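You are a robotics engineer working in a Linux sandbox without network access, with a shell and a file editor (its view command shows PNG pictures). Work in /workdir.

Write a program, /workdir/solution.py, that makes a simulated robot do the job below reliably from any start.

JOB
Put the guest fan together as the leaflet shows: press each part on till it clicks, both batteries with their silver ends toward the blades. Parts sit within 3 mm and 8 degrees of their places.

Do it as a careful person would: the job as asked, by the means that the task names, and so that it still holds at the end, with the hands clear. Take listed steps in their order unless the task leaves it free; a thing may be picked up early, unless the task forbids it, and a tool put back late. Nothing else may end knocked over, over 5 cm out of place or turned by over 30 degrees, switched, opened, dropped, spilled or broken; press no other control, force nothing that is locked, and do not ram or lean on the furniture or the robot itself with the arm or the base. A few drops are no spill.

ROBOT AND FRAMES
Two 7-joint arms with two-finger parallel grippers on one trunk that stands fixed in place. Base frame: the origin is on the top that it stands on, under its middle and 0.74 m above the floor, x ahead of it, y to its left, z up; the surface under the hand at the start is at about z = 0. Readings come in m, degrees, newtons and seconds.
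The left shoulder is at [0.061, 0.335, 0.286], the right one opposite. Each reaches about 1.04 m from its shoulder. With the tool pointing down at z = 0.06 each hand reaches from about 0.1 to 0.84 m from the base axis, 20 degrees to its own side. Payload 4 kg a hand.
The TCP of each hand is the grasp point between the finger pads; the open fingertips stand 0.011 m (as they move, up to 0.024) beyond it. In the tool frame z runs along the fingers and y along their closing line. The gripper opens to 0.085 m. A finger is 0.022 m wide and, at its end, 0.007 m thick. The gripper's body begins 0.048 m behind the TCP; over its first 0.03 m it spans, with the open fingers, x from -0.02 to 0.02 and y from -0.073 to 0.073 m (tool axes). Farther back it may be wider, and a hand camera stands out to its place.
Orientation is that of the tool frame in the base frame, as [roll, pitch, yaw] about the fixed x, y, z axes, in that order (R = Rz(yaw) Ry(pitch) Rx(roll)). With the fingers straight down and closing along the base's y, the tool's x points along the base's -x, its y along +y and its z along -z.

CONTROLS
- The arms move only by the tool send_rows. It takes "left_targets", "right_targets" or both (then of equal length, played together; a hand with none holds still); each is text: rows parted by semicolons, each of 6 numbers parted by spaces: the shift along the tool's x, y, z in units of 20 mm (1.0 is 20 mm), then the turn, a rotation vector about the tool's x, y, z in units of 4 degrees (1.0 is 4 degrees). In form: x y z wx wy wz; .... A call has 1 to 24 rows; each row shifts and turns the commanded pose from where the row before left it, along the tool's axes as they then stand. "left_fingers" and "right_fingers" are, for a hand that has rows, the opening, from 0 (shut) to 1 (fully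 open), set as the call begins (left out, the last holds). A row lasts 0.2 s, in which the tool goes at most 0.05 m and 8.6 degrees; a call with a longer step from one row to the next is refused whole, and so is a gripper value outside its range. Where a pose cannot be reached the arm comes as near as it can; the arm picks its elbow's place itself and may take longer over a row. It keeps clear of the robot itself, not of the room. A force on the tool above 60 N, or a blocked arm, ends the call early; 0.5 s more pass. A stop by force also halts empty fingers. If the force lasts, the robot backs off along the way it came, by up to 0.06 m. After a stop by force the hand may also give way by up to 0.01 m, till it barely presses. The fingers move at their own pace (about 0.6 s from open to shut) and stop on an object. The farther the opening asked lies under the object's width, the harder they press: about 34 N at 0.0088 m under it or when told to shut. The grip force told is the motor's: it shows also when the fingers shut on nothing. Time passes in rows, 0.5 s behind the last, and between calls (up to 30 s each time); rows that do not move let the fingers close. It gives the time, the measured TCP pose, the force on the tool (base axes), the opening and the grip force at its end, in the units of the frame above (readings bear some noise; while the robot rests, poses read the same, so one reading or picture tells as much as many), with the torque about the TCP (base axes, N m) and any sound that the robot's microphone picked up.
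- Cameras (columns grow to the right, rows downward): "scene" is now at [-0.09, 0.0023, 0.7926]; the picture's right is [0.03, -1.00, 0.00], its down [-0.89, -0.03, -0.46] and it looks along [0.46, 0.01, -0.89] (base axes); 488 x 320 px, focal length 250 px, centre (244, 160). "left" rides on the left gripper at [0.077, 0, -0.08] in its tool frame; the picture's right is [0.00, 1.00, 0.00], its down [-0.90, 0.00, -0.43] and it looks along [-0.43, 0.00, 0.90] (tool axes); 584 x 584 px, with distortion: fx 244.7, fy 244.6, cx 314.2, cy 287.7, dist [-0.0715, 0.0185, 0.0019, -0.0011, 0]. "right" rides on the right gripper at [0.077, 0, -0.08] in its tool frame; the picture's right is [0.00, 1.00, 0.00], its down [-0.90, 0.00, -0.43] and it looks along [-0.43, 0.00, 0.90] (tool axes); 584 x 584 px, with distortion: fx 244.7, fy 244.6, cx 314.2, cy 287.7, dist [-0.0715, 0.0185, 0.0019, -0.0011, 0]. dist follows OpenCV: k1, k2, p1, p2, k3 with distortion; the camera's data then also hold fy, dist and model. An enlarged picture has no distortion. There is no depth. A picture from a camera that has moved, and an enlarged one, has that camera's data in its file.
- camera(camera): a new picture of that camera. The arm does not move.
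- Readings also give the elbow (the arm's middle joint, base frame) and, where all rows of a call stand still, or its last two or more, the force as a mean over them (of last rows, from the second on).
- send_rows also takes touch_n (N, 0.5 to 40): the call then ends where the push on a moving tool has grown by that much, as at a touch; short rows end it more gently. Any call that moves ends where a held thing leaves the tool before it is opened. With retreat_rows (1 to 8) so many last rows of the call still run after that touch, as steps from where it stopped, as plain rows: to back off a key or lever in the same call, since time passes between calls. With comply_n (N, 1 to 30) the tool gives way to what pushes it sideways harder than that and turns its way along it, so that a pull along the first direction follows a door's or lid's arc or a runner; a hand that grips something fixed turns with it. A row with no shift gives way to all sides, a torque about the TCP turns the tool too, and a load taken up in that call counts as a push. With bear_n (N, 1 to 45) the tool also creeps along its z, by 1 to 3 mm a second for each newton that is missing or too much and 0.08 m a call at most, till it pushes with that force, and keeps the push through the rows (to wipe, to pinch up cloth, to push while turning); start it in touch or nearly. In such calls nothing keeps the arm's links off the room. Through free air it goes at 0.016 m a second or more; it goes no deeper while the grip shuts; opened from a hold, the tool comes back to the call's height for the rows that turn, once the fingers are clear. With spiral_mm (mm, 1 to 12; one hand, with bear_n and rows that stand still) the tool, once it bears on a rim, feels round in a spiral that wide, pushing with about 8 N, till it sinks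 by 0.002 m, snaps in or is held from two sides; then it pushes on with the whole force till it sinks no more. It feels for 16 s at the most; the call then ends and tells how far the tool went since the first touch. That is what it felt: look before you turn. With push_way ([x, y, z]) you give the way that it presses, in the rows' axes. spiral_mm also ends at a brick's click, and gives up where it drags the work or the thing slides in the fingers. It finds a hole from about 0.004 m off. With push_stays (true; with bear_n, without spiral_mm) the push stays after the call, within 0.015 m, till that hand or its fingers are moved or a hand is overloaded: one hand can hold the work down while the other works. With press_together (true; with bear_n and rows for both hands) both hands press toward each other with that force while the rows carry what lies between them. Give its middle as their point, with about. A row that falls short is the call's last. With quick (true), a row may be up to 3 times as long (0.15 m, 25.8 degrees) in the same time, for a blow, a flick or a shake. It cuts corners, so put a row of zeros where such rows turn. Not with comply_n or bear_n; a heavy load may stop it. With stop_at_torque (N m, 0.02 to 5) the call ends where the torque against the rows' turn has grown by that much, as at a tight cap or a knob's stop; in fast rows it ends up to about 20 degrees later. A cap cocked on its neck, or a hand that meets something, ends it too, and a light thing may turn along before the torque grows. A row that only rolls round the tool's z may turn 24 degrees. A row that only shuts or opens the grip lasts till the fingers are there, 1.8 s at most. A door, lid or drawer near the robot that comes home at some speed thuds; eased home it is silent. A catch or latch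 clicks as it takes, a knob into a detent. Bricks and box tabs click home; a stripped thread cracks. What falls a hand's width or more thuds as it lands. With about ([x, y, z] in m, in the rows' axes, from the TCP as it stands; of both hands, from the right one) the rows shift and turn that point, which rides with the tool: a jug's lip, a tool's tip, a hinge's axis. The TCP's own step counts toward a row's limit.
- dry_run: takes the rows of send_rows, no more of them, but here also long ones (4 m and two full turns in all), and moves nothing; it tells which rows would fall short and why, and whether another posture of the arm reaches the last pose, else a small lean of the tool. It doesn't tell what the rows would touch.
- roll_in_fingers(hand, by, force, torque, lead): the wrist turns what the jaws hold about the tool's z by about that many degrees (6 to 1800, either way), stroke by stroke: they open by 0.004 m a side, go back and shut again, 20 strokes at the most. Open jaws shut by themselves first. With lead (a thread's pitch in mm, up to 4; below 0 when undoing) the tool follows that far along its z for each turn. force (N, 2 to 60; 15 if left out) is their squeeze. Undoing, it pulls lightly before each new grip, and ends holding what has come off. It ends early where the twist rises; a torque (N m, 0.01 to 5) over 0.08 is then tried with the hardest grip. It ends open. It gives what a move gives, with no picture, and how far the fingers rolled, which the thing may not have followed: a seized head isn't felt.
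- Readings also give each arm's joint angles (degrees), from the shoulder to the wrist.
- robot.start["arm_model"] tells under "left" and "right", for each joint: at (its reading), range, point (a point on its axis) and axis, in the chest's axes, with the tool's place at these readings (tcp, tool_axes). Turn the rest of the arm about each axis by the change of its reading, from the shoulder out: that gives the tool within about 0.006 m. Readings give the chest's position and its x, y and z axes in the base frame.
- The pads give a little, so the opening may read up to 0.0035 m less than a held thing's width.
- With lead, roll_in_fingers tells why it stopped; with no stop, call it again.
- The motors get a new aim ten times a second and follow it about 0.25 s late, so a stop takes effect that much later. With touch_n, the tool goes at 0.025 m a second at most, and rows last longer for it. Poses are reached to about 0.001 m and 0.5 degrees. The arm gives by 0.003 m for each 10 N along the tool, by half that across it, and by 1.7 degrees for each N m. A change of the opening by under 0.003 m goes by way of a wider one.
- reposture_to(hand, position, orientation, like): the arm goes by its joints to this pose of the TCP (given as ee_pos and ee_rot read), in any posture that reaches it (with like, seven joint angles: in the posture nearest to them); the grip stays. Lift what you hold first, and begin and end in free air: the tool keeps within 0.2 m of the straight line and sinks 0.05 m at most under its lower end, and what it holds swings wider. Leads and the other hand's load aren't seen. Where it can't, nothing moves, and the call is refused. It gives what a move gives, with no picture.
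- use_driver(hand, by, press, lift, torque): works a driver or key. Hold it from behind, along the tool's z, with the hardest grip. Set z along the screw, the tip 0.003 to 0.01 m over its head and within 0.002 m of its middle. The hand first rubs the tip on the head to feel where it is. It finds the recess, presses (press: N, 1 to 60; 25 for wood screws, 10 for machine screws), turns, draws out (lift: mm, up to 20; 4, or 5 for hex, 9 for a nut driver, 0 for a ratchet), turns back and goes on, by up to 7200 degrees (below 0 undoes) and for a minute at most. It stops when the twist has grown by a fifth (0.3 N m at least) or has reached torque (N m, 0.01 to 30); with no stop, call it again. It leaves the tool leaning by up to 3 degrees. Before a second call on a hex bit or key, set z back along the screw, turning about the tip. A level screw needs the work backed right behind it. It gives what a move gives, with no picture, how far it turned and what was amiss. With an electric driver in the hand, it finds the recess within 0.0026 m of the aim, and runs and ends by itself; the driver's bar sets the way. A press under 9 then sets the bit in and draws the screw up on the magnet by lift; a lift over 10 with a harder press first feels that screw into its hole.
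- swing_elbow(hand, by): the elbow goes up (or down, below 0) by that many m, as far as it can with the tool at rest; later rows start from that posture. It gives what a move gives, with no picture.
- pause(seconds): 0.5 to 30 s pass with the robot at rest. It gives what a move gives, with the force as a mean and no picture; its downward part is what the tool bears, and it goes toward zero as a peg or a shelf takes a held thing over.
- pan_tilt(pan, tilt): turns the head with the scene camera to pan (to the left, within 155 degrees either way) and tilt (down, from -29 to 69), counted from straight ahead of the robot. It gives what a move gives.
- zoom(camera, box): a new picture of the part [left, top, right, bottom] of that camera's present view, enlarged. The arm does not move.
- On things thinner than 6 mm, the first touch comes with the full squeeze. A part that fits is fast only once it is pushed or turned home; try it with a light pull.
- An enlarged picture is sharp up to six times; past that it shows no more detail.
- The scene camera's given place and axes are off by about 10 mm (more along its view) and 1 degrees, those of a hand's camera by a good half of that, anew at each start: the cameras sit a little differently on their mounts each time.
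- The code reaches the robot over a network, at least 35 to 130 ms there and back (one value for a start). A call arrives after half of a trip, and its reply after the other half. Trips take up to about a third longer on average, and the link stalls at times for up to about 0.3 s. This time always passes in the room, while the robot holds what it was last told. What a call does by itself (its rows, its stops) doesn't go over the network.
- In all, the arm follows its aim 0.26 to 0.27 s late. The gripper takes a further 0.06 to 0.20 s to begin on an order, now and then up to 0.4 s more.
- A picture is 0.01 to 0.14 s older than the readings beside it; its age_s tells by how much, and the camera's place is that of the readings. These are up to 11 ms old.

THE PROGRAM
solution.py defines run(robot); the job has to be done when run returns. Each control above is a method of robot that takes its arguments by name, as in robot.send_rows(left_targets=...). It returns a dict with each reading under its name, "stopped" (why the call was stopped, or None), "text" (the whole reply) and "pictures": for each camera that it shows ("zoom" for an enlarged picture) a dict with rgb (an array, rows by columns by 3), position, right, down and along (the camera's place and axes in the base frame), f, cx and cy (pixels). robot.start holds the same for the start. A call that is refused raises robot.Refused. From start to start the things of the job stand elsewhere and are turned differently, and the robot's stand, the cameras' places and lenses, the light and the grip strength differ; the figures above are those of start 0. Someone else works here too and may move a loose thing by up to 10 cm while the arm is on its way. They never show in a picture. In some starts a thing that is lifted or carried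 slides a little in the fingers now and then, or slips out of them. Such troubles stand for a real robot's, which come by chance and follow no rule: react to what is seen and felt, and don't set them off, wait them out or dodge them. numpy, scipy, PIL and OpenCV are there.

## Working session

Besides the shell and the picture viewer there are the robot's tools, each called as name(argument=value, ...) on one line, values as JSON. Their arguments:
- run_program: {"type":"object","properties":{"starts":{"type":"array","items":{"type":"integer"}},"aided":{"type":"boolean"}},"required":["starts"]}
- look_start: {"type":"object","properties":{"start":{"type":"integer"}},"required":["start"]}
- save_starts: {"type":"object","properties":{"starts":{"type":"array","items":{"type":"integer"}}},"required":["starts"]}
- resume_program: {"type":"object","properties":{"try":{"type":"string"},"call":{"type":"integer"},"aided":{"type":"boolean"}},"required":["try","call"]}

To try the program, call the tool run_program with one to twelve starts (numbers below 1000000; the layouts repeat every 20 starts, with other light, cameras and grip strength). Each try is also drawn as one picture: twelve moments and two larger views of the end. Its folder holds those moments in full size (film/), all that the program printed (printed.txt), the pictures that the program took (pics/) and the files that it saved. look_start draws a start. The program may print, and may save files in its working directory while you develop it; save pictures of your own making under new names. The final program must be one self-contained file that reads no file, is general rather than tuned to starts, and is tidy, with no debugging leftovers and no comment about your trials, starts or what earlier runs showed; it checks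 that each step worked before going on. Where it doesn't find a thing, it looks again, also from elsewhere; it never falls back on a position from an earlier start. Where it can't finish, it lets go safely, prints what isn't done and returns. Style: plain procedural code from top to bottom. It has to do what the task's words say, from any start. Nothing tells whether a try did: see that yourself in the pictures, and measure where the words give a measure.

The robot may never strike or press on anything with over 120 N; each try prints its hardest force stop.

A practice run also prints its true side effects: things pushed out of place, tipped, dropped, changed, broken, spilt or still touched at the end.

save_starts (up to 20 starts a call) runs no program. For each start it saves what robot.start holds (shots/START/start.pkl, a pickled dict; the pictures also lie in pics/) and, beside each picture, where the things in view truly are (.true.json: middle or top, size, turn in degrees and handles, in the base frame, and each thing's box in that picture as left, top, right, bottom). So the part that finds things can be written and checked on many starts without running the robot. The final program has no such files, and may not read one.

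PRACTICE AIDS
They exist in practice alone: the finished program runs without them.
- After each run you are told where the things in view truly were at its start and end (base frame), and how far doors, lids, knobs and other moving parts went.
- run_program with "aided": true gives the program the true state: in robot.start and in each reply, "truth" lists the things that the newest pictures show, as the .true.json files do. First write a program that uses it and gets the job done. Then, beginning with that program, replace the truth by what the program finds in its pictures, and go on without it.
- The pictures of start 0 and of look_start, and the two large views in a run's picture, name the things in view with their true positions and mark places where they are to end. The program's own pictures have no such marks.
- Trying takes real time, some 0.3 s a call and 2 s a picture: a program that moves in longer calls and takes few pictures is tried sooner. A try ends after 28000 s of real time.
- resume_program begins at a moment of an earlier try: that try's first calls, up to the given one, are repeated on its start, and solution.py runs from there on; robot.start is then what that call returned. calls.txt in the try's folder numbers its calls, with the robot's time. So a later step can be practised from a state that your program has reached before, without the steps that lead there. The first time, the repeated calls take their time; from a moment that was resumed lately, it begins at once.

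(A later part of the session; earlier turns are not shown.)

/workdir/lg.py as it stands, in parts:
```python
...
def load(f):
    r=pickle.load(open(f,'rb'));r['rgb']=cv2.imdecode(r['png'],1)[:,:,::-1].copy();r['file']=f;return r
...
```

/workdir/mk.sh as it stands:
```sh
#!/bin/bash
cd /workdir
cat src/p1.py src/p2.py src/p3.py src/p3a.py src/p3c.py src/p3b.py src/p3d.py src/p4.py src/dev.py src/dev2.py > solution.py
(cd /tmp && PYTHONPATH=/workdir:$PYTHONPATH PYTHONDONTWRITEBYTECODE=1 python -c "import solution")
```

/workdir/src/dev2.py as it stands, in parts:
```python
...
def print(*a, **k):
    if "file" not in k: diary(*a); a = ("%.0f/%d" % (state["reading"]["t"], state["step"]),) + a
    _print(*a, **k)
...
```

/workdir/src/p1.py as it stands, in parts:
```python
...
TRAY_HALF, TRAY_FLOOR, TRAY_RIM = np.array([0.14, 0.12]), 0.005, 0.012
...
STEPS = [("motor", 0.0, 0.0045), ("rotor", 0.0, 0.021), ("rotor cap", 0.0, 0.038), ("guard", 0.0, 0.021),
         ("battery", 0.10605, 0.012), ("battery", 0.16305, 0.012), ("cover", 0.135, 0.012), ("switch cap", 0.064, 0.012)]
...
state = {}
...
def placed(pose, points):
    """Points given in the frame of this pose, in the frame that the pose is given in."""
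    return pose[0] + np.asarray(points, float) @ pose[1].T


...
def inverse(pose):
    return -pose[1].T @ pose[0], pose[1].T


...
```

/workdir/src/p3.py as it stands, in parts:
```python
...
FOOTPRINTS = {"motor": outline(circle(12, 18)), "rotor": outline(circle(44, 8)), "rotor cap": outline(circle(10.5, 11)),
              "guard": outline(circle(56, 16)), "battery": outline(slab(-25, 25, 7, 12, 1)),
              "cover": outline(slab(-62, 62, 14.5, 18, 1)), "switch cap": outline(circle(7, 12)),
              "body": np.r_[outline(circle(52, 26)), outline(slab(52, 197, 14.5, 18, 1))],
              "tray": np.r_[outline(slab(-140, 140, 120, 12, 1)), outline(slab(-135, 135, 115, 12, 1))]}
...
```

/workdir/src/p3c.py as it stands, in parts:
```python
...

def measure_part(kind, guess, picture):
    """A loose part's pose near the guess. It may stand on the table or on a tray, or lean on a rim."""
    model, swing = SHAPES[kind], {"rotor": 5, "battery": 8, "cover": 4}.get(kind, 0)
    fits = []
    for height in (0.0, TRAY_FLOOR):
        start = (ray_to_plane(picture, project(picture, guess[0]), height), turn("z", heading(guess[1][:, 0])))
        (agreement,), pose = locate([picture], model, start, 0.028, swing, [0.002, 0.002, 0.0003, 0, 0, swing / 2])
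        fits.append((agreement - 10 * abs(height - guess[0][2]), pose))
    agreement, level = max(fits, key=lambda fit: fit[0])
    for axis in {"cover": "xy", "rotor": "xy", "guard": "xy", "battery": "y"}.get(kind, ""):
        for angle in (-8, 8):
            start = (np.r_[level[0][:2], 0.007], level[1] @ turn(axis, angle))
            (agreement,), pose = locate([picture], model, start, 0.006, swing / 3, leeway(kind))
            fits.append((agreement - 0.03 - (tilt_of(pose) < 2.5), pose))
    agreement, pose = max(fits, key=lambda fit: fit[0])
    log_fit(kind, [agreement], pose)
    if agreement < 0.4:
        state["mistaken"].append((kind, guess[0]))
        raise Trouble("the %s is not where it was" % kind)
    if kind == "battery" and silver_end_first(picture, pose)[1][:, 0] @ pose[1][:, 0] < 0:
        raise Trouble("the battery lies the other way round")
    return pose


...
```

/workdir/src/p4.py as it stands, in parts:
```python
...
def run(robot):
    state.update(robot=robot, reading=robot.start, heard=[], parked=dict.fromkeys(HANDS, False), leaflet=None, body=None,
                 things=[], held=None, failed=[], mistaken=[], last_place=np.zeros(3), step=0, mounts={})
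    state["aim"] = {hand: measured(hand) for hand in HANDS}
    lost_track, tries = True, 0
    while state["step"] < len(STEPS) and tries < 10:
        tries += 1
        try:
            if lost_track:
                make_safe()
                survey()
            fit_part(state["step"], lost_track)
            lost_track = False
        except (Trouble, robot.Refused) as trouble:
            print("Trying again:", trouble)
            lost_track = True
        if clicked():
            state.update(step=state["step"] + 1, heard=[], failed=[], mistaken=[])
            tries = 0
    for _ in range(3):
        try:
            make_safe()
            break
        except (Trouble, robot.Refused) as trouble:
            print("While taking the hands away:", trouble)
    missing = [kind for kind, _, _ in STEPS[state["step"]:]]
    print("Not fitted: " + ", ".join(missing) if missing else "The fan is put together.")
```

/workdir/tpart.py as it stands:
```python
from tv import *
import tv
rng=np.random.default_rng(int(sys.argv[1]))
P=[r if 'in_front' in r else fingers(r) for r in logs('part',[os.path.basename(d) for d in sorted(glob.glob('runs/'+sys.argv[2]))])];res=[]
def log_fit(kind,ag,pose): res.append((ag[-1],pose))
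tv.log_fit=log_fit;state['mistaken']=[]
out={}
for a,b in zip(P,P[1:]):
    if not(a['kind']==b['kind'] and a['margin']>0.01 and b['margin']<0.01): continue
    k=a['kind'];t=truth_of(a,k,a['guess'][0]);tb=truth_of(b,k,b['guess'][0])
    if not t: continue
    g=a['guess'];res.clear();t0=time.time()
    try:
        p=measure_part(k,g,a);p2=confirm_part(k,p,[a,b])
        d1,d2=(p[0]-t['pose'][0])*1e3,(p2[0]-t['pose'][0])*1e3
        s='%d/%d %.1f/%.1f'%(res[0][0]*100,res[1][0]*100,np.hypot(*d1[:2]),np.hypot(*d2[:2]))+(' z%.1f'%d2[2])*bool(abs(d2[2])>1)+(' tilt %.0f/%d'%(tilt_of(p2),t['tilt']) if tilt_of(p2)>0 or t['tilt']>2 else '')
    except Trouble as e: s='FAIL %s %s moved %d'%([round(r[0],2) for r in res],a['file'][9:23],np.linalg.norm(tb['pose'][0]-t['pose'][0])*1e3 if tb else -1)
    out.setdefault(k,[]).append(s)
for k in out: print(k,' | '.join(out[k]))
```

```bash
cd /workdir && time python tpart.py 1 '02[3-6]*'
```

```text
motor 75/67 1.0/1.0 | 75/67 0.8/0.7 | 75/69 0.5/0.5 | 68/65 1.3/1.4 | 63/70 0.9/0.7 | 74/66 1.0/1.1 | 77/58 0.3/0.3
rotor FAIL [np.float64(0.75), 0.11] start80/log022 moved 86 | 72/54 0.8/0.8 | 70/55 1.0/1.0 | 71/61 0.4/0.4 tilt 0/0 | 72/63 0.4/0.4 | 68/55 1.0/0.9 tilt 0/0 | 73/61 0.9/0.9 | 64/65 0.2/0.1 | 70/56 1.0/1.0
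rotor cap 79/76 0.7/0.7 | 85/47 0.5/0.5 | 84/43 0.2/0.2 | 84/79 0.9/0.9 | 80/77 1.2/1.1 | 69/87 0.8/1.1 | 80/76 0.3/0.2 | 85/73 0.3/0.4
guard 81/66 0.5/0.6 | 80/76 1.1/1.1 | 81/76 0.5/0.5 | 83/77 1.1/1.1 | 80/73 1.0/1.0 | 79/69 0.4/0.3 | 78/76 0.6/0.6
battery 69/74 1.6/1.6 | 70/82 2.1/0.6 z-1.3 tilt 0/0 | 65/71 0.6/0.6 | 70/66 0.6/0.6 tilt 0/0 | 67/59 1.2/0.7 tilt 3/0 | 65/73 0.2/0.3 | 64/65 2.1/0.4 | 64/64 1.9/0.4 | 62/53 6.5/5.8 z7.1 tilt 4/0 | 67/72 1.5/1.1 tilt 2/0 | 63/71 1.4/1.3 tilt 0/0 | 65/70 0.7/0.6 | 73/57 0.8/0.8 tilt 0/0 | 55/68 0.3/0.4 | 55/66 1.1/1.1 tilt 0/0 | 58/67 0.2/0.2 | 60/66 5.9/1.2 | 60/67 1.2/1.1 | 62/57 6.3/6.4 z7.9 tilt 8/0 | 60/68 5.6/1.0 | 62/68 1.1/1.1 tilt 0/0 | 57/66 1.0/0.9 | 65/69 0.3/0.3 | FAIL [np.float64(0.7), 0.03] start88/log042 moved 91 | 59/69 2.1/1.1 | 69/76 1.0/0.7 z-1.4 tilt 2/0 | 61/50 5.2/5.0 z7.1 tilt 8/0
cover 81/76 1.3/1.4 | 78/57 2.4/2.2 z1.9 tilt 7/0 | 88/78 0.8/0.8 | 88/86 0.3/0.4 tilt 0/0 | 76/56 1.0/1.1 | 77/74 1.5/0.8 tilt 1/0 | 78/70 1.0/0.9 | 75/63 0.6/0.4 tilt 0/0 | 75/58 0.6/0.6
switch cap 93/72 1.0/1.0 | 85/75 0.7/0.6 | 86/45 0.5/0.5 | 87/73 0.3/0.3 | 96/46 0.4/0.4 | 94/51 0.2/0.2 | 94/52 0.9/0.9 | 81/52 1.0/1.0 | 88/80 1.1/1.1 | 86/51 0.9/0.9 | 86/61 1.2/1.2 | 88/57 0.6/0.6 | 86/51 1.4/1.5 | 87/53 1.3/1.3 | 90/70 0.8/0.8 | 87/75 0.8/0.8 | 89/53 0.8/0.8
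real	0m35.187s
user	0m33.757s
sys	0m1.817s
```

```bash
cd /workdir && cat src/aid.py | head -50; cat > /tmp/tilts.py <<'E'
import glob,pickle,json
seen=set()
for f in sorted(glob.glob('runs/*/log*.pkl')):
    try: r=pickle.load(open(f,'rb'))
    except Exception as e: continue
    if not isinstance(r,dict): continue
    for t in r.get('truth') or []:
        if t.get('tilt',0)>2 and 'leaflet' not in t['name'] and t['foot_top_z'][0]<0.02:
            h=r.get('held')
            k=(f.split('/')[1],t['name'],round(t['centre'][0],2),round(t['centre'][1],2))
            if k not in seen:
                seen.add(k);print(f[5:],t['name'],t['centre'],t['tilt'],t['foot_top_z'], h and h['kind'])
for f in sorted(glob.glob('shots/*/pics/*scene.true.json')):
    J=json.load(open(f))
    J=J if isinstance(J,list) else J.get('things',J)
    for t in J:
        if t.get('tilt',0)>1 and 'leaflet' not in t['name']: print(f,t['name'],t['tilt'])
E
python /tmp/tilts.py | head -60
```

```text
def ring(r, z, n=60):
    return np.array([r * towards(a) + z * UP for a in np.arange(n) * 360 / n])
def box(x0, x1, hy, z):
    xs = np.arange(x0, x1, 0.002); ys = np.arange(-hy, hy, 0.002)
    return np.array([[x, y, z] for x in xs for y in (-hy, hy)] + [[x, y, z] for x in (x0, x1) for y in ys])
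FOOTPRINTS = {"motor": ring(.012, .018), "rotor": ring(.044, .008, 120), "rotor cap": ring(.0105, .011), "guard": ring(.056, .016, 160),
              "battery": box(-.025, .025, .007, .012), "cover": box(-.062, .062, .0145, .018), "switch cap": ring(.007, .012),
              "body": np.r_[ring(.052, .026, 160), box(.052, .197, .0145, .018)],
              "tray": np.r_[box(-.14, .14, .12, .012), box(-.135, .135, .115, .012)]}
NAMES = {"fan motor": "motor", "five-blade rotor": "rotor", "rotor cap": "rotor cap", "fan guard": "guard", "blue battery": "battery",
         "battery cover": "cover", "switch cap": "switch cap", "fan body": "body", "fan head tray": "tray", "fan handle tray": "tray",
         "guest fan leaflet": "leaflet"}
FIXED = [[[0.274, 0.043, 0.013], [{'name': 'fan head tray', 'centre': [0.371, 0.295, 0.006], 'yaw': -90.0, 'tilt': 0, 'foot_top_z': [0.0, 0.012]}, {'name': 'guest fan leaflet', 'centre': [0.626, -0.012, 0.133], 'yaw': -91.0, 'tilt': 0, 'foot_top_z': [0.0, 0.265]}, {'name': 'fan handle tray', 'centre': [0.335, -0.306, 0.006], 'yaw': -92.0, 'tilt': 0, 'foot_top_z': [0.0, 0.012]}]], [[0.326, 0.059, 0.013], [{'name': 'fan head tray', 'centre': [0.336, 0.286, 0.006], 'yaw': -75.0, 'tilt': 0, 'foot_top_z': [0.0, 0.012]}, {'name': 'guest fan leaflet', 'centre': [0.645, -0.131, 0.133], 'yaw': -87.0, 'tilt': 0, 'foot_top_z': [0.0, 0.265]}, {'name': 'fan handle tray', 'centre': [0.371, -0.325, 0.006], 'yaw': -90.0, 'tilt': 0, 'foot_top_z': [0.0, 0.012]}]], [[0.246, -0.062, 0.013], [{'name': 'guest fan leaflet', 'centre': [0.602, -0.03, 0.133], 'yaw': -93.0, 'tilt': 0, 'foot_top_z': [0.0, 0.265]}, {'name': 'fan handle tray', 'centre': [0.312, -0.286, 0.006], 'yaw': -89.0, 'tilt': 0, 'foot_top_z': [0.0, 0.012]}, {'name': 'fan head tray', 'centre': [0.277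, 0.286, 0.006], 'yaw': -90.0, 'tilt': 0, 'foot_top_z': [0.0, 0.012]}]], [[0.401, -0.129, 0.013], [{'name': 'guest fan leaflet', 'centre': [0.654, -0.138, 0.133], 'yaw': -90.0, 'tilt': 0, 'foot_top_z': [0.0, 0.265]}, {'name': 'fan head tray', 'centre': [0.347, 0.195, 0.006], 'yaw': -80.0, 'tilt': 0, 'foot_top_z': [0.0, 0.012]}, {'name': 'fan handle tray', 'centre': [0.371, -0.425, 0.006], 'yaw': -90.0, 'tilt': 0, 'foot_top_z': [0.0, 0.012]}]], [[0.44, -0.006, 0.013], [{'name': 'guest fan leaflet', 'centre': [0.653, -0.045, 0.133], 'yaw': -89.0, 'tilt': 0, 'foot_top_z': [0.0, 0.265]}, {'name': 'fan head tray', 'centre': [0.366, 0.278, 0.006], 'yaw': -84.0, 'tilt': 0, 'foot_top_z': [0.0, 0.012]}, {'name': 'fan handle tray', 'centre': [0.346, -0.328, 0.006], 'yaw': -87.0, 'tilt': 0, 'foot_top_z': [0.0, 0.012]}]], [[0.196, 0.05, 0.013], [{'name': 'fan handle tray', 'centre': [0.312, -0.226, 0.006], 'yaw': -91.0, 'tilt': 0, 'foot_top_z': [0.0, 0.012]}, {'name': 'guest fan leaflet', 'centre': [0.597, 0.061, 0.133], 'yaw': -93.0, 'tilt': 0, 'foot_top_z': [0.0, 0.265]}, {'name': 'fan head tray', 'centre': [0.321, 0.345, 0.006], 'yaw': -90.0, 'tilt': 0, 'foot_top_z': [0.0, 0.012]}]], [[0.377, -0.027, 0.013], [{'name': 'guest fan leaflet', 'centre': [0.648, -0.096, 0.133], 'yaw': -90.0, 'tilt': 0, 'foot_top_z': [0.0, 0.265]}, {'name': 'fan head tray', 'centre': [0.358, 0.275, 0.006], 'yaw': -89.0, 'tilt': 0, 'foot_top_z': [0.0, 0.012]}, {'name': 'fan handle tray', 'centre': [0.375, -0.333, 0.006], 'yaw': -91.0, 'tilt': 0, 'foot_top_z': [0.0, 0.012]}]], [[0.304, -0.048, 0.013], [{'name': 'guest fan leaflet', 'centre': [0.542, 0.057, 0.133], 'yaw': -91.0, 'tilt': 0, 'foot_top_z': [0.0, 0.265]}, {'name': 'fan head tray', 'centre': [0.272, 0.289, 0.006], 'yaw': -90.0, 'tilt': 0, 'foot_top_z':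 [0.0, 0.012]}, {'name': 'fan handle tray', 'centre': [0.321, -0.322, 0.006], 'yaw': -94.0, 'tilt': 0, 'foot_top_z': [0.0, 0.012]}]], [[0.347, -0.019, 0.013], [{'name': 'guest fan leaflet', 'centre': [0.644, 0.022, 0.133], 'yaw': -85.0, 'tilt': 0, 'foot_top_z': [0.0, 0.265]}, {'name': 'fan head tray', 'centre': [0.33, 0.289, 0.006], 'yaw': -95.0, 'tilt': 0, 'foot_top_z': [0.0, 0.012]}, {'name': 'fan handle tray', 'centre': [0.34, -0.331, 0.006], 'yaw': -77.0, 'tilt': 0, 'foot_top_z': [0.0, 0.012]}]], [[0.388, 0.141, 0.013], [{'name': 'guest fan leaflet', 'centre': [0.634, 0.129, 0.133], 'yaw': -88.0, 'tilt': 0, 'foot_top_z': [0.0, 0.265]}, {'name': 'fan head tray', 'centre': [0.348, 0.409, 0.006], 'yaw': -92.0, 'tilt': 0, 'foot_top_z': [0.0, 0.012]}, {'name': 'fan handle tray', 'centre': [0.34, -0.186, 0.006], 'yaw': -75.0, 'tilt': 0, 'foot_top_z': [0.0, 0.012]}]], [[0.293, 0.057, 0.013], [{'name': 'fan head tray', 'centre': [0.36, 0.39, 0.006], 'yaw': -86.0, 'tilt': 0, 'foot_top_z': [0.0, 0.012]}, {'name': 'fan handle tray', 'centre': [0.371, -0.225, 0.006], 'yaw': -90.0, 'tilt': 0, 'foot_top_z': [0.0, 0.012]}, {'name': 'guest fan leaflet', 'centre': [0.668, 0.07, 0.133], 'yaw': -89.0, 'tilt': 0, 'foot_top_z': [0.0, 0.265]}]], [[0.329, 0.083, 0.013], [{'name': 'fan head tray', 'centre': [0.371, 0.395, 0.006], 'yaw': -90.0, 'tilt': 0, 'foot_top_z': [0.0, 0.012]}, {'name': 'fan handle tray', 'centre': [0.347, -0.188, 0.006], 'yaw': -87.0, 'tilt': 0, 'foot_top_z': [0.0, 0.012]}, {'name': 'guest fan leaflet', 'centre': [0.663, 0.171, 0.133], 'yaw': -91.0, 'tilt': 0, 'foot_top_z': [0.0, 0.265]}]], [[0.196, 0.035, 0.013], [{'name': 'guest fan leaflet', 'centre': [0.581, -0.087, 0.133], 'yaw': -89.0, 'tilt': 0, 'foot_top_z': [0.0, 0.265]}, {'name': 'fan handle tray', 'centre':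 [0.32, -0.318, 0.006], 'yaw': -88.0, 'tilt': 0, 'foot_top_z': [0.0, 0.012]}, {'name': 'fan head tray', 'centre': [0.319, 0.254, 0.006], 'yaw': -91.0, 'tilt': 0, 'foot_top_z': [0.0, 0.012]}]], [[0.29, -0.011, 0.013], [{'name': 'guest fan leaflet', 'centre': [0.606, 0.076, 0.133], 'yaw': -94.0, 'tilt': 0, 'foot_top_z': [0.0, 0.265]}, {'name': 'fan head tray', 'centre': [0.302, 0.314, 0.006], 'yaw': -90.0, 'tilt': 0, 'foot_top_z': [0.0, 0.012]}, {'name': 'fan handle tray', 'centre': [0.31, -0.31, 0.006], 'yaw': -84.0, 'tilt': 0, 'foot_top_z': [0.0, 0.012]}]], [[0.385, -0.004, 0.013], [{'name': 'fan head tray', 'centre': [0.35, 0.28, 0.006], 'yaw': -83.0, 'tilt': 0, 'foot_top_z': [0.0, 0.012]}, {'name': 'guest fan leaflet', 'centre': [0.652, -0.02, 0.133], 'yaw': -94.0, 'tilt': 0, 'foot_top_z': [0.0, 0.265]}, {'name': 'fan handle tray', 'centre': [0.331, -0.342, 0.006], 'yaw': -111.0, 'tilt': 0, 'foot_top_z': [0.0, 0.012]}]], [[0.251, 0.058, 0.013], [{'name': 'guest fan leaflet', 'centre': [0.615, 0.047, 0.133], 'yaw': -91.0, 'tilt': 0, 'foot_top_z': [0.0, 0.265]}, {'name': 'fan head tray', 'centre': [0.318, 0.337, 0.006], 'yaw': -89.0, 'tilt': 0, 'foot_top_z': [0.0, 0.012]}, {'name': 'fan handle tray', 'centre': [0.321, -0.225, 0.006], 'yaw': -90.0, 'tilt': 0, 'foot_top_z': [0.0, 0.012]}]], [[0.334, 0.065, 0.013], [{'name': 'fan head tray', 'centre': [0.338, 0.342, 0.006], 'yaw': -87.0, 'tilt': 0, 'foot_top_z': [0.0, 0.012]}, {'name': 'fan handle tray', 'centre': [0.334, -0.237, 0.006], 'yaw': -87.0, 'tilt': 0, 'foot_top_z': [0.0, 0.012]}, {'name': 'guest fan leaflet', 'centre': [0.655, 0.07, 0.133], 'yaw': -85.0, 'tilt': 0, 'foot_top_z': [0.0, 0.265]}]], [[0.324, 0.049, 0.013], [{'name': 'guest fan leaflet', 'centre': [0.59, -0.005, 0.133], 'yaw': -91.0, 'tilt': 0, 'foot_top_z':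 [0.0, 0.265]}, {'name': 'fan handle tray', 'centre': [0.329, -0.242, 0.006], 'yaw': -90.0, 'tilt': 0, 'foot_top_z': [0.0, 0.012]}, {'name': 'fan head tray', 'centre': [0.325, 0.35, 0.006], 'yaw': -94.0, 'tilt': 0, 'foot_top_z': [0.0, 0.012]}]], [[0.356, 0.031, 0.013], [{'name': 'fan head tray', 'centre': [0.376, 0.298, 0.006], 'yaw': -91.0, 'tilt': 0, 'foot_top_z': [0.0, 0.012]}, {'name': 'guest fan leaflet', 'centre': [0.659, 0.016, 0.133], 'yaw': -91.0, 'tilt': 0, 'foot_top_z': [0.0, 0.265]}, {'name': 'fan handle tray', 'centre': [0.332, -0.288, 0.006], 'yaw': -84.0, 'tilt': 0, 'foot_top_z': [0.0, 0.012]}]], [[0.358, -0.04, 0.013], [{'name': 'fan handle tray', 'centre': [0.377, -0.322, 0.006], 'yaw': -93.0, 'tilt': 0, 'foot_top_z': [0.0, 0.012]}, {'name': 'fan head tray', 'centre': [0.347, 0.242, 0.006], 'yaw': -91.0, 'tilt': 0, 'foot_top_z': [0.0, 0.012]}, {'name': 'guest fan leaflet', 'centre': [0.637, 0.092, 0.133], 'yaw': -90.0, 'tilt': 0, 'foot_top_z': [0.0, 0.265]}]]]
def true_things(truth):
    out = []
    for t in truth:
        kind = NAMES[t["name"]]; c = np.array(t["centre"], float); u = towards(t["yaw"]); R = turn("z", t["yaw"])
        p = np.r_[c[:2], t["foot_top_z"][0]]
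        if kind == "body": p = p - 0.0725 * u
        if kind == "rotor": p = p - 0.003 * u
        if kind in ("tray", "leaflet"): R = turn("z", t["yaw"] + 90)
        if kind == "leaflet": p = p - 0.097 * R[:, 0]
        if kind == "cover" and t["tilt"] > 3: p[2] = c[2] - 0.009
        out.append(dict(kind=kind, pose=(p, R), tilt=t["tilt"]))
    return out
def floor_at(p):
    return TRAY_FLOOR * any(t["kind"] == "tray" and (abs(placed(inverse(t["pose"]), p)[:2]) < TRAY_HALF).all() for t in state["things"])
def survey():
    for h in HANDS: park(h)
    call("pan_tilt", pan=0, tilt=62)
    view = call("camera", camera="scene")["pictures"]["scene"]; log("wide", view)
    seen = {(t["name"], tuple(t["centre"])): t for t in state["truth"]}
    for x0, x1 in ((0.03, 0.31), (0.31, 0.64)):
        for y0, y1 in ((-0.63, -0.21), (-0.21, 0.21), (0.21, 0.63)):
            log("tile", enlarge("scene", view, np.array([[x, y, 0.012] for x in (x0 - .01, x1 + .01) for y in (y0 - .01, y1 + .01)])))
            seen.update({(t["name"], tuple(t["centre"])): t for t in state["truth"]})
    if "fixed" not in state:
        b = [t["centre"] for t in seen.values() if t["name"] == "fan body"][0]
        state["fixed"] = min(FIXED, key=lambda f: np.linalg.norm(np.subtract(f[0], b)))[1]
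    things = true_things([t for t in seen.values() if "tray" not in t["name"] and "leaf" not in t["name"]] + state["fixed"])
    state["body"] = [t["pose"] for t in things if t["kind"] == "body"][0]
    state["leaflet"] = [t["pose"] for t in things if t["kind"] == "leaflet"][0]
    seats = [(STEPS[s][0], seat_of(s)[0]) for s in range(state["step"])]
    state["things"] = [t for t in things if t["kind"] not in ("body", "leaflet") and not any(k == t["kind"] and np.linalg.norm(p - t["pose"][0]) < 0.006 for k, p in seats)]
    if len(LOG) > 8: note("survey", [(t["kind"], (t["pose"][0] * 1e3).round().tolist(), t["tilt"]) for t in state["things"] if t["kind"] == STEPS[state["step"]][0]])
def look(hand, kind, pose, margin):
    F = FOOTPRINTS[kind][::5]
    picture = close_up(hand, placed(pose, np.r_[F * [1, 1, 0], F * [1, 1, 0] * (0.2 if kind in ("guard", "rotor", "motor") else 1) + PARTS[kind]["height"] * UP]), margin)
017_start42/log058_part.pkl blue battery [0.279, -0.071, 0.02] 4 [0.012, 0.029] None
017_start42/log097_wide.pkl fan body [0.474, 0.412, 0.021] 4 [0.0, 0.042] None
017_start42/log097_wide.pkl fan motor [0.402, 0.405, 0.032] 4 [0.016, 0.048] None
017_start42/log097_wide.pkl blue battery [0.508, 0.416, 0.025] 4 [0.016, 0.033] None
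017_start42/log097_wide.pkl blue battery [0.564, 0.421, 0.021] 4 [0.012, 0.03] None
017_start42/log097_wide.pkl battery cover [0.536, 0.418, 0.025] 4 [0.012, 0.039] None
017_start42/log115_wide.pkl fan body [0.476, 0.405, 0.021] 4 [0.0, 0.042] None
017_start42/log115_wide.pkl fan motor [0.404, 0.399, 0.032] 4 [0.016, 0.048] None
017_start42/log115_wide.pkl blue battery [0.51, 0.408, 0.025] 4 [0.016, 0.033] None
017_start42/log115_wide.pkl blue battery [0.566, 0.412, 0.021] 4 [0.012, 0.03] None
017_start42/log115_wide.pkl battery cover [0.538, 0.41, 0.025] 4 [0.012, 0.038] None
017_start42/log124_wide.pkl fan motor [0.405, 0.399, 0.032] 4 [0.016, 0.047] None
022_start47/log074_part.pkl blue battery [0.303, -0.14, 0.019] 3 [0.012, 0.026] None
022_start49/log063_wide.pkl blue battery [0.391, 0.109, 0.025] 84 [0.018, 0.033] None
022_start52/log000_wide.pkl battery cover [0.186, -0.328, 0.012] 11 [0.0, 0.024] None
026_start86/log095_part.pkl blue battery [0.381, 0.061, 0.019] 4 [0.012, 0.027] None
026_start90/log047_part.pkl blue battery [0.26, 0.05, 0.019] 3 [0.012, 0.026] None
shots/12/pics/000_scene.true.json battery cover 11
```

```bash
cd /workdir && python - <<'E'
import re
s=open('src/p3c.py').read()
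s=s.replace('''def measure_part(kind, guess, picture):''','''def on_rim(kind, pose):
    """Whether a part at this pose reaches over the rim of a tray."""
    foot = placed(pose, FOOTPRINTS[kind])
    beyond = [(abs(placed(inverse(thing["pose"]), foot)[:, :2]) - TRAY_HALF).max(1) for thing in state["things"] if thing["kind"] == "tray"]
    return any(distances.min() < -0.003 and distances.max() > -0.005 for distances in beyond)


def measure_part(kind, guess, picture):''')
s=s.replace('''    for axis in {"cover": "xy", "rotor": "xy", "guard": "xy", "battery": "y"}.get(kind, ""):''','''    for axis in {"cover": "xy", "rotor": "xy", "guard": "xy", "battery": "y"}.get(kind, "") * on_rim(kind, level):''')
open('src/p3c.py','w').write(s)
s=open('src/p4.py').read()
s=s.replace('''    missing = [kind for kind, _, _ in STEPS[state["step"]:]]
    print("Not fitted: " + ", ".join(missing) if missing else "The fan is put together.")''','''    left_over = [kind for kind, _, _ in STEPS[state["step"]:]]
    print("Not fitted: " + ", ".join(left_over) if left_over else "The fan is put together.")''')
open('src/p4.py','w').write(s)
E
./mk.sh
```

```text
(no output)
```

run_program(starts=[83,86,92,51,99,49], aided=true)

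```text
start 83: the program ran to its end; ended at 517 s after 371 calls; force stops 0; side effects: none; picture: runs/028_start83/film.png
truly, at the start (base frame, m): fan body middle [0.401, -0.129, 0.013], turned -114.0 degrees; fan motor middle [0.17, 0.012, 0.015], turned 4.0 degrees; five-blade rotor middle [0.266, 0.195, 0.016], turned 100.0 degrees; rotor cap middle [0.275, -0.031, 0.006], turned 95.0 degrees; fan guard middle [0.397, 0.252, 0.021], turned -160.0 degrees; blue battery middle [0.315, -0.509, 0.012], turned -19.0 degrees; blue battery middle [0.151, -0.186, 0.007], turned 11.0 degrees; battery cover middle [0.199, -0.336, 0.009], turned -92.0 degrees; switch cap middle [0.271, -0.198, 0.006], turned -141.0 degrees; guest fan leaflet middle [0.654, -0.138, 0.133], turned -90.0 degrees; fan handle tray middle [0.371, -0.425, 0.006], turned -90.0 degrees; fan head tray middle [0.347, 0.195, 0.006], turned -80.0 degrees
truly, at the end (base frame, m): fan body middle [0.403, -0.131, 0.013], turned -113.0 degrees; fan motor middle [0.43, -0.064, 0.019], turned 57.0 degrees; five-blade rotor middle [0.427, -0.063, 0.032], turned 155.0 degrees; rotor cap middle [0.43, -0.064, 0.044], turned 163.0 degrees; fan guard middle [0.431, -0.064, 0.037], turned -92.0 degrees; blue battery middle [0.39, -0.162, 0.019], turned -113.0 degrees; battery cover middle [0.378, -0.188, 0.021], turned -113.0 degrees; switch cap middle [0.406, -0.123, 0.018], turned -136.0 degrees
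517/8 The fan is put together.

start 86: the program ran to its end; ended at 521 s after 359 calls; force stops 0; side effects: none; picture: runs/028_start86/film.png
truly, at the start (base frame, m): fan body middle [0.377, -0.026, 0.013], turned 89.0 degrees; fan motor middle [0.185, -0.027, 0.015], turned 124.0 degrees; five-blade rotor middle [0.274, 0.251, 0.016], turned 145.0 degrees; rotor cap middle [0.513, 0.005, 0.006], turned -174.0 degrees; fan guard middle [0.422, 0.287, 0.021], turned -89.0 degrees; blue battery middle [0.486, -0.081, 0.007], turned -46.0 degrees; blue battery middle [0.297, -0.073, 0.007], turned -90.0 degrees; battery cover middle [0.455, -0.289, 0.014], turned -85.0 degrees; switch cap middle [0.202, -0.24, 0.006], turned -44.0 degrees; guest fan leaflet middle [0.648, -0.096, 0.133], turned -90.0 degrees; fan head tray middle [0.357, 0.275, 0.006], turned -89.0 degrees; fan handle tray middle [0.376, -0.333, 0.006], turned -91.0 degrees
truly, at the end (base frame, m): fan body middle [0.379, -0.031, 0.013], turned 88.0 degrees; fan motor middle [0.377, -0.103, 0.02], turned 91.0 degrees; five-blade rotor middle [0.376, -0.101, 0.033], turned 111.0 degrees; rotor cap middle [0.377, -0.103, 0.045], turned -177.0 degrees; fan guard middle [0.377, -0.103, 0.037], turned -104.0 degrees; blue battery middle [0.38, 0.003, 0.019], turned 89.0 degrees; blue battery middle [0.382, 0.06, 0.019], turned 89.0 degrees; battery cover middle [0.381, 0.031, 0.021], turned -92.0 degrees; switch cap middle [0.379, -0.039, 0.018], turned -63.0 degrees
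226/3 Trying again: the guard is no longer where it was
521/8 The fan is put together.

start 92: the program ran to its end; ended at 720 s after 504 calls; force stops 0; side effects: none; picture: runs/028_start92/film.png
truly, at the start (base frame, m): fan body middle [0.196, 0.035, 0.013], turned 5.0 degrees; fan motor middle [0.197, 0.21, 0.02], turned 64.0 degrees; five-blade rotor middle [0.252, 0.293, 0.016], turned -91.0 degrees; rotor cap middle [0.285, 0.122, 0.006], turned -71.0 degrees; fan guard middle [0.38, 0.273, 0.021], turned -16.0 degrees; blue battery middle [0.343, -0.325, 0.012], turned -159.0 degrees; blue battery middle [0.333, -0.235, 0.012], turned 7.0 degrees; battery cover middle [0.186, -0.328, 0.012], turned 89.0 degrees; switch cap middle [0.275, -0.261, 0.011], turned -170.0 degrees; guest fan leaflet middle [0.581, -0.087, 0.133], turned -89.0 degrees; fan head tray middle [0.319, 0.254, 0.006], turned -91.0 degrees; fan handle tray middle [0.32, -0.318, 0.006], turned -88.0 degrees
truly, at the end (base frame, m): fan body middle [0.197, 0.03, 0.013], turned 6.0 degrees; fan motor middle [0.125, 0.024, 0.02], turned 79.0 degrees; five-blade rotor middle [0.127, 0.021, 0.033], turned -48.0 degrees; rotor cap middle [0.125, 0.024, 0.045], turned -121.0 degrees; fan guard middle [0.124, 0.023, 0.037], turned 78.0 degrees; battery cover middle [0.258, 0.036, 0.021], turned -174.0 degrees; switch cap middle [0.188, 0.03, 0.018], turned -29.0 degrees
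103/0 Trying again: the motor is no longer where it was
296/3 Trying again: the guard has slid in the fingers
720/8 The fan is put together.

start 51: the program ran to its end; ended at 509 s after 366 calls; force stops 0; side effects: none; picture: runs/028_start51/film.png
truly, at the start (base frame, m): fan body middle [0.329, 0.083, 0.013], turned 179.0 degrees; fan motor middle [0.526, 0.184, 0.015], turned -133.0 degrees; five-blade rotor middle [0.303, 0.432, 0.016], turned -90.0 degrees; fan guard middle [0.449, 0.439, 0.021], turned 56.0 degrees; blue battery middle [0.502, -0.031, 0.007], turned 11.0 degrees; blue battery middle [0.285, -0.263, 0.012], turned -58.0 degrees; battery cover middle [0.283, -0.143, 0.014], turned 115.0 degrees; fan handle tray middle [0.347, -0.188, 0.006], turned -87.0 degrees; fan head tray middle [0.371, 0.395, 0.006], turned -90.0 degrees; guest fan leaflet middle [0.662, 0.171, 0.133], turned -91.0 degrees
truly, at the end (base frame, m): fan body middle [0.338, 0.082, 0.013], turned 179.0 degrees; fan motor middle [0.411, 0.081, 0.019], turned -165.0 degrees; five-blade rotor middle [0.411, 0.078, 0.032], turned -83.0 degrees; fan guard middle [0.411, 0.081, 0.037], turned 99.0 degrees; battery cover middle [0.276, 0.083, 0.021], turned 179.0 degrees; switch cap middle [0.347, 0.082, 0.018], turned -44.0 degrees
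509/8 The fan is put together.

start 99: the program ran to its end; ended at 453 s after 338 calls; force stops 0; side effects: none; picture: runs/028_start99/film.png
truly, at the start (base frame, m): fan body middle [0.358, -0.041, 0.013], turned -90.0 degrees; fan motor middle [0.355, 0.147, 0.02], turned -14.0 degrees; five-blade rotor middle [0.264, 0.276, 0.016], turned 162.0 degrees; rotor cap middle [0.231, -0.043, 0.006], turned 11.0 degrees; fan guard middle [0.412, 0.251, 0.021], turned -91.0 degrees; blue battery middle [0.456, -0.018, 0.007], turned 177.0 degrees; blue battery middle [0.255, -0.117, 0.007], turned -138.0 degrees; battery cover middle [0.463, -0.36, 0.014], turned 64.0 degrees; switch cap middle [0.39, -0.317, 0.011], turned 87.0 degrees; fan handle tray middle [0.377, -0.322, 0.006], turned -93.0 degrees; guest fan leaflet middle [0.637, 0.092, 0.133], turned -90.0 degrees; fan head tray middle [0.347, 0.242, 0.006], turned -91.0 degrees
truly, at the end (base frame, m): fan body middle [0.36, -0.037, 0.013], turned -91.0 degrees; fan motor middle [0.362, 0.036, 0.019], turned -15.0 degrees; five-blade rotor middle [0.361, 0.033, 0.032], turned -111.0 degrees; rotor cap middle [0.362, 0.036, 0.044], turned 101.0 degrees; fan guard middle [0.362, 0.036, 0.037], turned -16.0 degrees; blue battery middle [0.359, -0.127, 0.019], turned -92.0 degrees; blue battery middle [0.36, -0.07, 0.019], turned -91.0 degrees; battery cover middle [0.359, -0.099, 0.021], turned 89.0 degrees; switch cap middle [0.36, -0.028, 0.018], turned -126.0 degrees
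453/8 The fan is put together.

start 49: the program ran to its end; ended at 599 s after 433 calls; force stops 0; side effects: none; picture: runs/028_start49/film.png
truly, at the start (base frame, m): fan body middle [0.388, 0.141, 0.013], turned -87.0 degrees; fan motor middle [0.246, 0.193, 0.015], turned 83.0 degrees; five-blade rotor middle [0.28, 0.432, 0.016], turned -25.0 degrees; rotor cap middle [0.298, 0.259, 0.006], turned 172.0 degrees; fan guard middle [0.413, 0.417, 0.021], turned -92.0 degrees; blue battery middle [0.253, 0.077, 0.007], turned 144.0 degrees; blue battery middle [0.28, -0.301, 0.012], turned 161.0 degrees; battery cover middle [0.232, -0.17, 0.014], turned -91.0 degrees; switch cap middle [0.362, -0.146, 0.011], turned 111.0 degrees; fan head tray middle [0.348, 0.409, 0.006], turned -92.0 degrees; fan handle tray middle [0.34, -0.186, 0.006], turned -75.0 degrees; guest fan leaflet middle [0.634, 0.129, 0.133], turned -88.0 degrees
truly, at the end (base frame, m): fan body middle [0.389, 0.138, 0.013], turned -87.0 degrees; fan motor middle [0.385, 0.21, 0.02], turned 161.0 degrees; five-blade rotor middle [0.384, 0.207, 0.033], turned -98.0 degrees; rotor cap middle [0.385, 0.21, 0.045], turned -140.0 degrees; fan guard middle [0.454, 0.276, 0.036], turned -133.0 degrees; blue battery middle [0.253, 0.077, 0.007], turned 144.0 degrees; blue battery middle [0.28, -0.301, 0.012], turned 161.0 degrees; battery cover middle [0.232, -0.17, 0.014], turned -91.0 degrees
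267/3 Trying again: stopped in row 4 (left hand): the held thing left the tool; the commanded pose is now the measured one
307/3 Trying again: the guard is not where it was
342/3 Trying again: the guard is not where it was
377/3 Trying again: the guard is not where it was
413/3 Trying again: the guard is not where it was
449/3 Trying again: the guard is not where it was
485/3 Trying again: the guard is not where it was
520/3 Trying again: the guard is not where it was
556/3 Trying again: the guard is not where it was
592/3 Trying again: the guard is not where it was
598/3 Not fitted: guard, battery, battery, cover, switch cap
```

View /workdir/runs/028_start49/film.png

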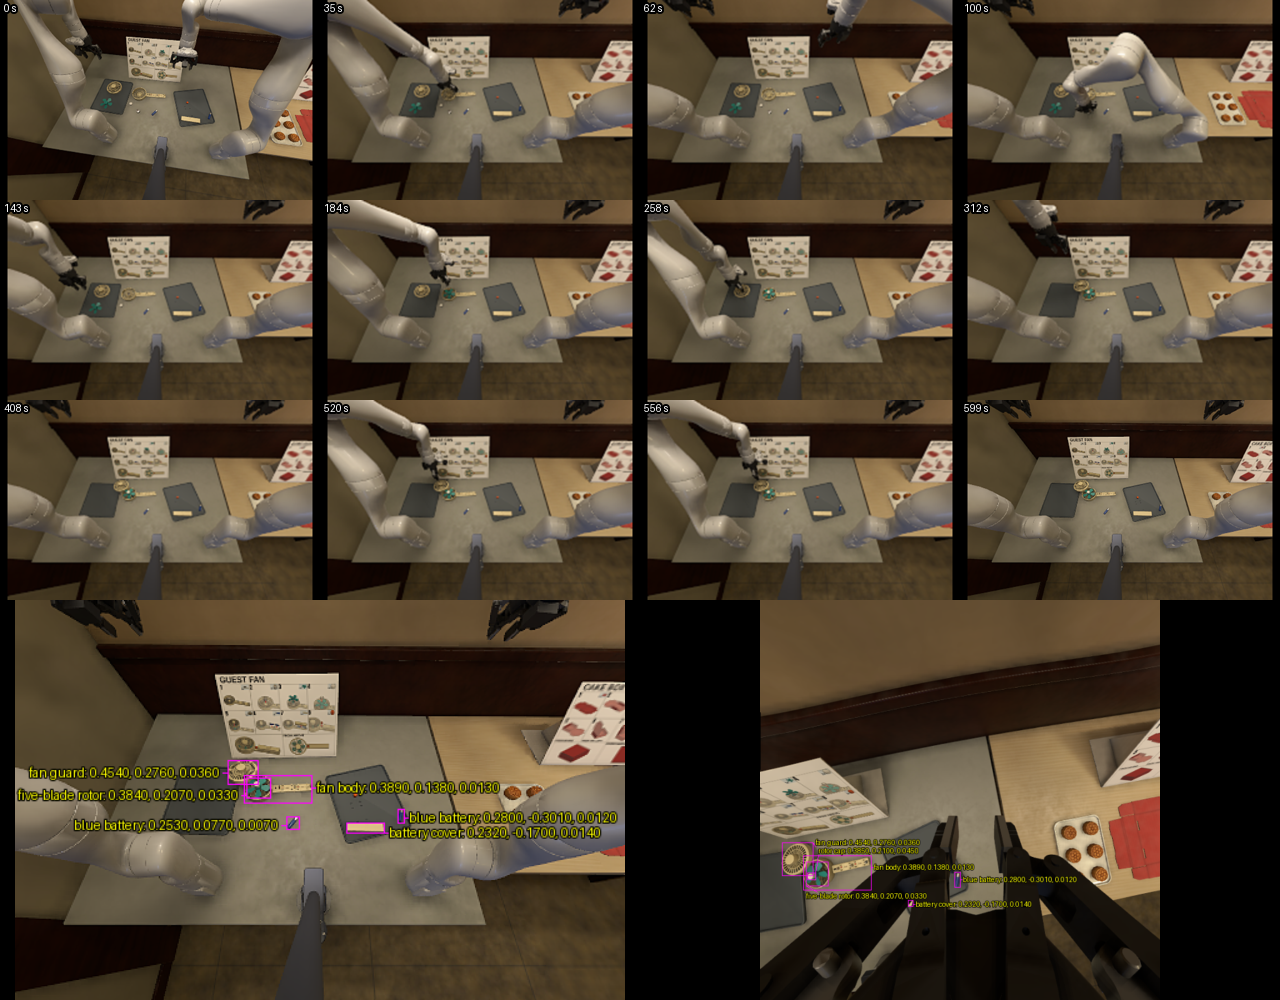

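```bash
cd /workdir && cut -c1-220 runs/028_start49/diary.txt | sed -n '1,60p' | grep -v found | head -50; grep -n "left the tool" -B6 runs/028_start49/calls.txt | cut -c1-200 | tail -8
```

```text
72 0 swing right [ 0.3961 -0.3082  0.5392] 0.18
87 0 swing right [0.0155 0.0063 0.5355] -0.17
90 0 survey [384. 213.   0.] [('tray', [337, -188, 0]), ('tray', [349, 410, 0]), ('guard', [413, 418, 5]), ('cover', [235, -172, 5]), ('rotor', [276, 434, 5]), ('battery', [283, -302, 5]), ('battery', [254, 76, 0]), ('sw
94 0 fit motor [0.68] [246.7 192.5  -0. ] yaw0.5 tilt0.0 T[-0.7  0.5  0. ] yaw83 tilt0
96 0 fit motor [0.66 0.71] [246.8 192.5  -0.1] yaw0.5 tilt0.0 T[-0.8  0.5  0.1] yaw83 tilt0
107 0 held motor 0.51 [-1.1 -0.7 -0.1 -1.1] T[-1.6 -1.  -0.1] yaw83 tilt1 w23.6
111 0 fit body [0.72] [383.9 212.9   0. ] yaw-86.6 tilt0.0 T[-0.5  0.4 -0. ] yaw-0 tilt0
117 0 held motor 0.57 [-0.8 -0.7 -0.1 -0. ] T[-0.5 -0.4  0. ] yaw83 tilt1 w23.6
124 0 pressed True right 0.5:-0,-0,2 -0.5:1,1,4* -0.5:-0,-1,6* -0.5:2,-0,7*
145 1 fit rotor [0.69] [277.5 433.    5. ] yaw46.1 tilt0.0 T[-0.2  0.3 -0. ] yaw-71 tilt0
147 1 fit rotor [0.67 0.63] [277.5 433.    5.3] yaw46.1 tilt0.0 T[-0.3  0.2 -0.3] yaw-71 tilt0
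158 1 held rotor 0.65 [-1.3 -0.9  0.3  0.2] T[-1.8 -0.8  1.4] yaw-71 tilt0 w23.4
163 1 fit body [0.81] [385.2 212.5   0. ] yaw-86.9 tilt0.0 T[-0.9  0.1 -0. ] yaw-0 tilt0
167 1 held rotor 0.64 [-1.4 -0.8  0.4  0.2] T[-1.9 -0.5  0.6] yaw-71 tilt0 w23.4
173 1 heard: snap, pop 1
175 1 pressed True left 0.3:-1,-0,1* 0.2:-1,0,5* 0.2:0,-1,7*
199 2 fit rotor cap [0.87] [297.4 258.6  -0. ] yaw0.5 tilt0.0 T[0.6 0.4 0. ] yaw172 tilt0
201 2 fit rotor cap [0.83 0.7 ] [297.4 258.7  -0.1] yaw0.5 tilt0.0 T[0.6 0.3 0.1] yaw172 tilt0
211 2 held rotor cap 0.79 [-0.6 -0.8  0.   0.1] T[ 0.3 -1.4 -0.2] yaw171 tilt0 w20.9
214 2 fit body [0.73] [384.2 209.6   0. ] yaw-86.6 tilt0.0 T[-0.7  1.  -0. ] yaw-0 tilt0
219 2 held rotor cap 0.74 [-0.5 -0.8 -0.1  0.3] T[ 0.8 -0.4 -0.2] yaw172 tilt0 w20.9
231 2 pressed True right 1.0:1,-2,5 1.0:-1,-0,7 1.0:1,-0,7 0.9:0,-1,8 -0.1:3,-2,11*
250 3 fit guard [0.8] [413.9 416.7   5. ] yaw0.5 tilt0.0 T[-0.9  0.3  0. ] yaw-92 tilt0
252 3 fit guard [0.8  0.77] [413.9 416.7   5. ] yaw0.5 tilt0.0 T[-0.9  0.3 -0. ] yaw-92 tilt0
263 3 held guard 0.75 [-1.2 -0.7 -0.1 -0. ] T[-2.1 -0.5  0.3] yaw-92 tilt0 w34.4
266 3 fit body [0.82] [385.5 209.9   0. ] yaw-86.9 tilt0.0 T[-0.5 -0.3 -0. ] yaw-0 tilt0
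267 3 Trying again: stopped in row 4 (left hand): the held thing left the tool; the commanded pose is now the measured one
293 3 fit body [0.66] [384.9 210.3   0. ] yaw-86.6 tilt0.0 T[-0.1  0.3 -0. ] yaw-0 tilt0
293 3 survey [385. 210.   0.] [('tray', [344, 410, 0]), ('tray', [339, -188, 0]), ('guard', [471, 284, 0]), ('cover', [235, -172, 5]), ('battery', [283, -302, 5]), ('battery', [254, 76, 0]), ('switch cap', [364, -147, 5]
307 3 fit guard [0.35] [453.5 280.2   5.7] yaw0.9 tilt7.8 T[ 0.5 -4.2  1.3] yaw-134 tilt10
307 3 Trying again: the guard is not where it was
328 3 fit body [0.66] [385.3 210.4   0. ] yaw-86.6 tilt0.0 T[-0.  -0.1 -0. ] yaw-0 tilt0
328 3 survey [385. 210.   0.] [('tray', [348, 412, 0]), ('tray', [339, -188, 0]), ('guard', [472, 284, 0]), ('cover', [236, -172, 5]), ('battery', [283, -301, 5]), ('battery', [254, 76, 0]), ('switch cap', [364, -147, 5]
342 3 fit guard [0.34] [453.3 280.2   5.9] yaw0.8 tilt7.6 T[ 0.7 -4.2  1.1] yaw-134 tilt10
342 3 Trying again: the guard is not where it was
363 3 fit body [0.66] [385.4 210.2   0. ] yaw-86.6 tilt0.0 T[-0.2 -0.2 -0. ] yaw-0 tilt0
363 3 survey [385. 210.   0.] [('tray', [349, 410, 0]), ('tray', [341, -187, 0]), ('guard', [472, 284, 0]), ('cover', [236, -172, 5]), ('battery', [283, -302, 5]), ('battery', [254, 76, 0]), ('switch cap', [364, -147, 5]
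```

```bash
cd /workdir && grep -H -E "left the tool|slid|no longer held" runs/*/printed.txt | cut -c6-170; sed -n 1,5p runs/028_start49/calls.txt | cut -c1-250; grep -n "" runs/028_start49/calls.txt | awk -F'[: ]' '$1>170 && $1<200' | cut -c1-140 | head -0; grep -E "held|Trying" runs/028_start92/diary.txt | cut -c1-120 | sed -n 5,14p
```

```text
012_start2/printed.txt:<run_path>.Trouble: the left hand was stopped: stopped in row 3 (left hand): the held thing left the tool; the commanded pose is now the measu
013_start2/printed.txt:<run_path>.Trouble: the left hand was stopped: stopped in row 3 (left hand): the held thing left the tool; the commanded pose is now the measu
017_start42/printed.txt:Trying again: stopped in row 4 (left hand): the held thing left the tool; the commanded pose is now the measured one
017_start42/printed.txt:Trying again: stopped in row 19 (left hand): the held thing left the tool; the commanded pose is now the measured one
022_start49/printed.txt:Trying again: stopped in row 6 (right hand): the held thing left the tool; the commanded pose is now the measured one
022_start49/printed.txt:Trying again: stopped in row 17 (right hand): the held thing left the tool; the commanded pose is now the measured one
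026_start81/printed.txt:352/5 Trying again: the battery has slid in the fingers
026_start81/printed.txt:509/7 Trying again: the switch cap has slid in the fingers
026_start81/printed.txt:572/7 Trying again: the switch cap has slid in the fingers
026_start83/printed.txt:312/5 Trying again: the battery has slid in the fingers
026_start83/printed.txt:432/6 Trying again: the cover has slid in the fingers
026_start83/printed.txt:539/7 Trying again: the switch cap has slid in the fingers
026_start86/printed.txt:265/4 Trying again: the battery has slid in the fingers
026_start86/printed.txt:394/5 Trying again: the battery has slid in the fingers
026_start86/printed.txt:451/5 Trying again: the battery has slid in the fingers
026_start86/printed.txt:512/5 Trying again: the battery has slid in the fingers
026_start86/printed.txt:572/5 Trying again: the battery has slid in the fingers
026_start86/printed.txt:631/5 Trying again: the battery has slid in the fingers
026_start86/printed.txt:692/5 Trying again: the battery has slid in the fingers
026_start86/printed.txt:750/5 Trying again: the battery has slid in the fingers
026_start86/printed.txt:810/5 Trying again: the battery has slid in the fingers
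026_start86/printed.txt:979/7 Trying again: the switch cap has slid in the fingers
026_start86/printed.txt:1046/7 Trying again: the switch cap has slid in the fingers
026_start86/printed.txt:1100/7 Trying again: the switch cap has slid in the fingers
026_start90/printed.txt:149/1 Trying again: stopped in row 9 (left hand): the held thing left the tool; the commanded pose is now the measured one
026_start90/printed.txt:430/6 Trying again: the cover has slid in the fingers
026_start90/printed.txt:604/7 Trying again: stopped in row 4 (left hand): the held thing left the tool; the commanded pose is now the measured one
028_start49/printed.txt:267/3 Trying again: stopped in row 4 (left hand): the held thing left the tool; the commanded pose is now the measured one
028_start92/printed.txt:296/3 Trying again: the guard has slid in the fingers
1 2.4 s send_rows
2 4.8 s send_rows
3 5.8 s send_rows
4 8.2 s send_rows
5 9.7 s reposture_to
200 1 held rotor 0.45 [ 2.4 -0.9 -0.2  0.8] T[-0.  -1.4  4.3] yaw-140 tilt1 w24.0
238 2 held rotor cap 0.80 [-0.4 -0.4  0.   0. ] T[ 0.2 -0.9 -0.5] yaw-70 tilt0 w20.8
246 2 held rotor cap 0.83 [-0.5 -0.5 -0.2 -0.2] T[ 0.2 -1.8 -0.6] yaw-50 tilt1 w20.8
285 3 held guard 0.68 [-0.6 -1.   0.3 -0. ] T[-1.8 -0.4 -0.2] yaw-16 tilt0 w34.5
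296 3 held guard 0.32 [ 1.4 -2.9 -0.2  0.2] T[-0.5 -1.4  4.4] yaw-18 tilt0 w34.5
296 3 Trying again: the guard has slid in the fingers
356 3 held guard 0.67 [-1.1 -0.9  0.1 -0.1] T[-2.2 -0.3  0.7] yaw-18 tilt0 w34.8
366 3 held guard 0.71 [-1.1 -0.9  0.1 -0.2] T[-0.4 -1.2  0.2] yaw-17 tilt0 w34.8
397 4 held battery 0.71 [-0.8 -1.1  0.2  1.2] T[-1.4 -1.   0.4] yaw-0 tilt2 w13.8
406 4 held battery 0.61 [-0.5 -0.8  0.1  0.5] T[-0.9 -1.1  0.5] yaw0 tilt3 w13.8
```

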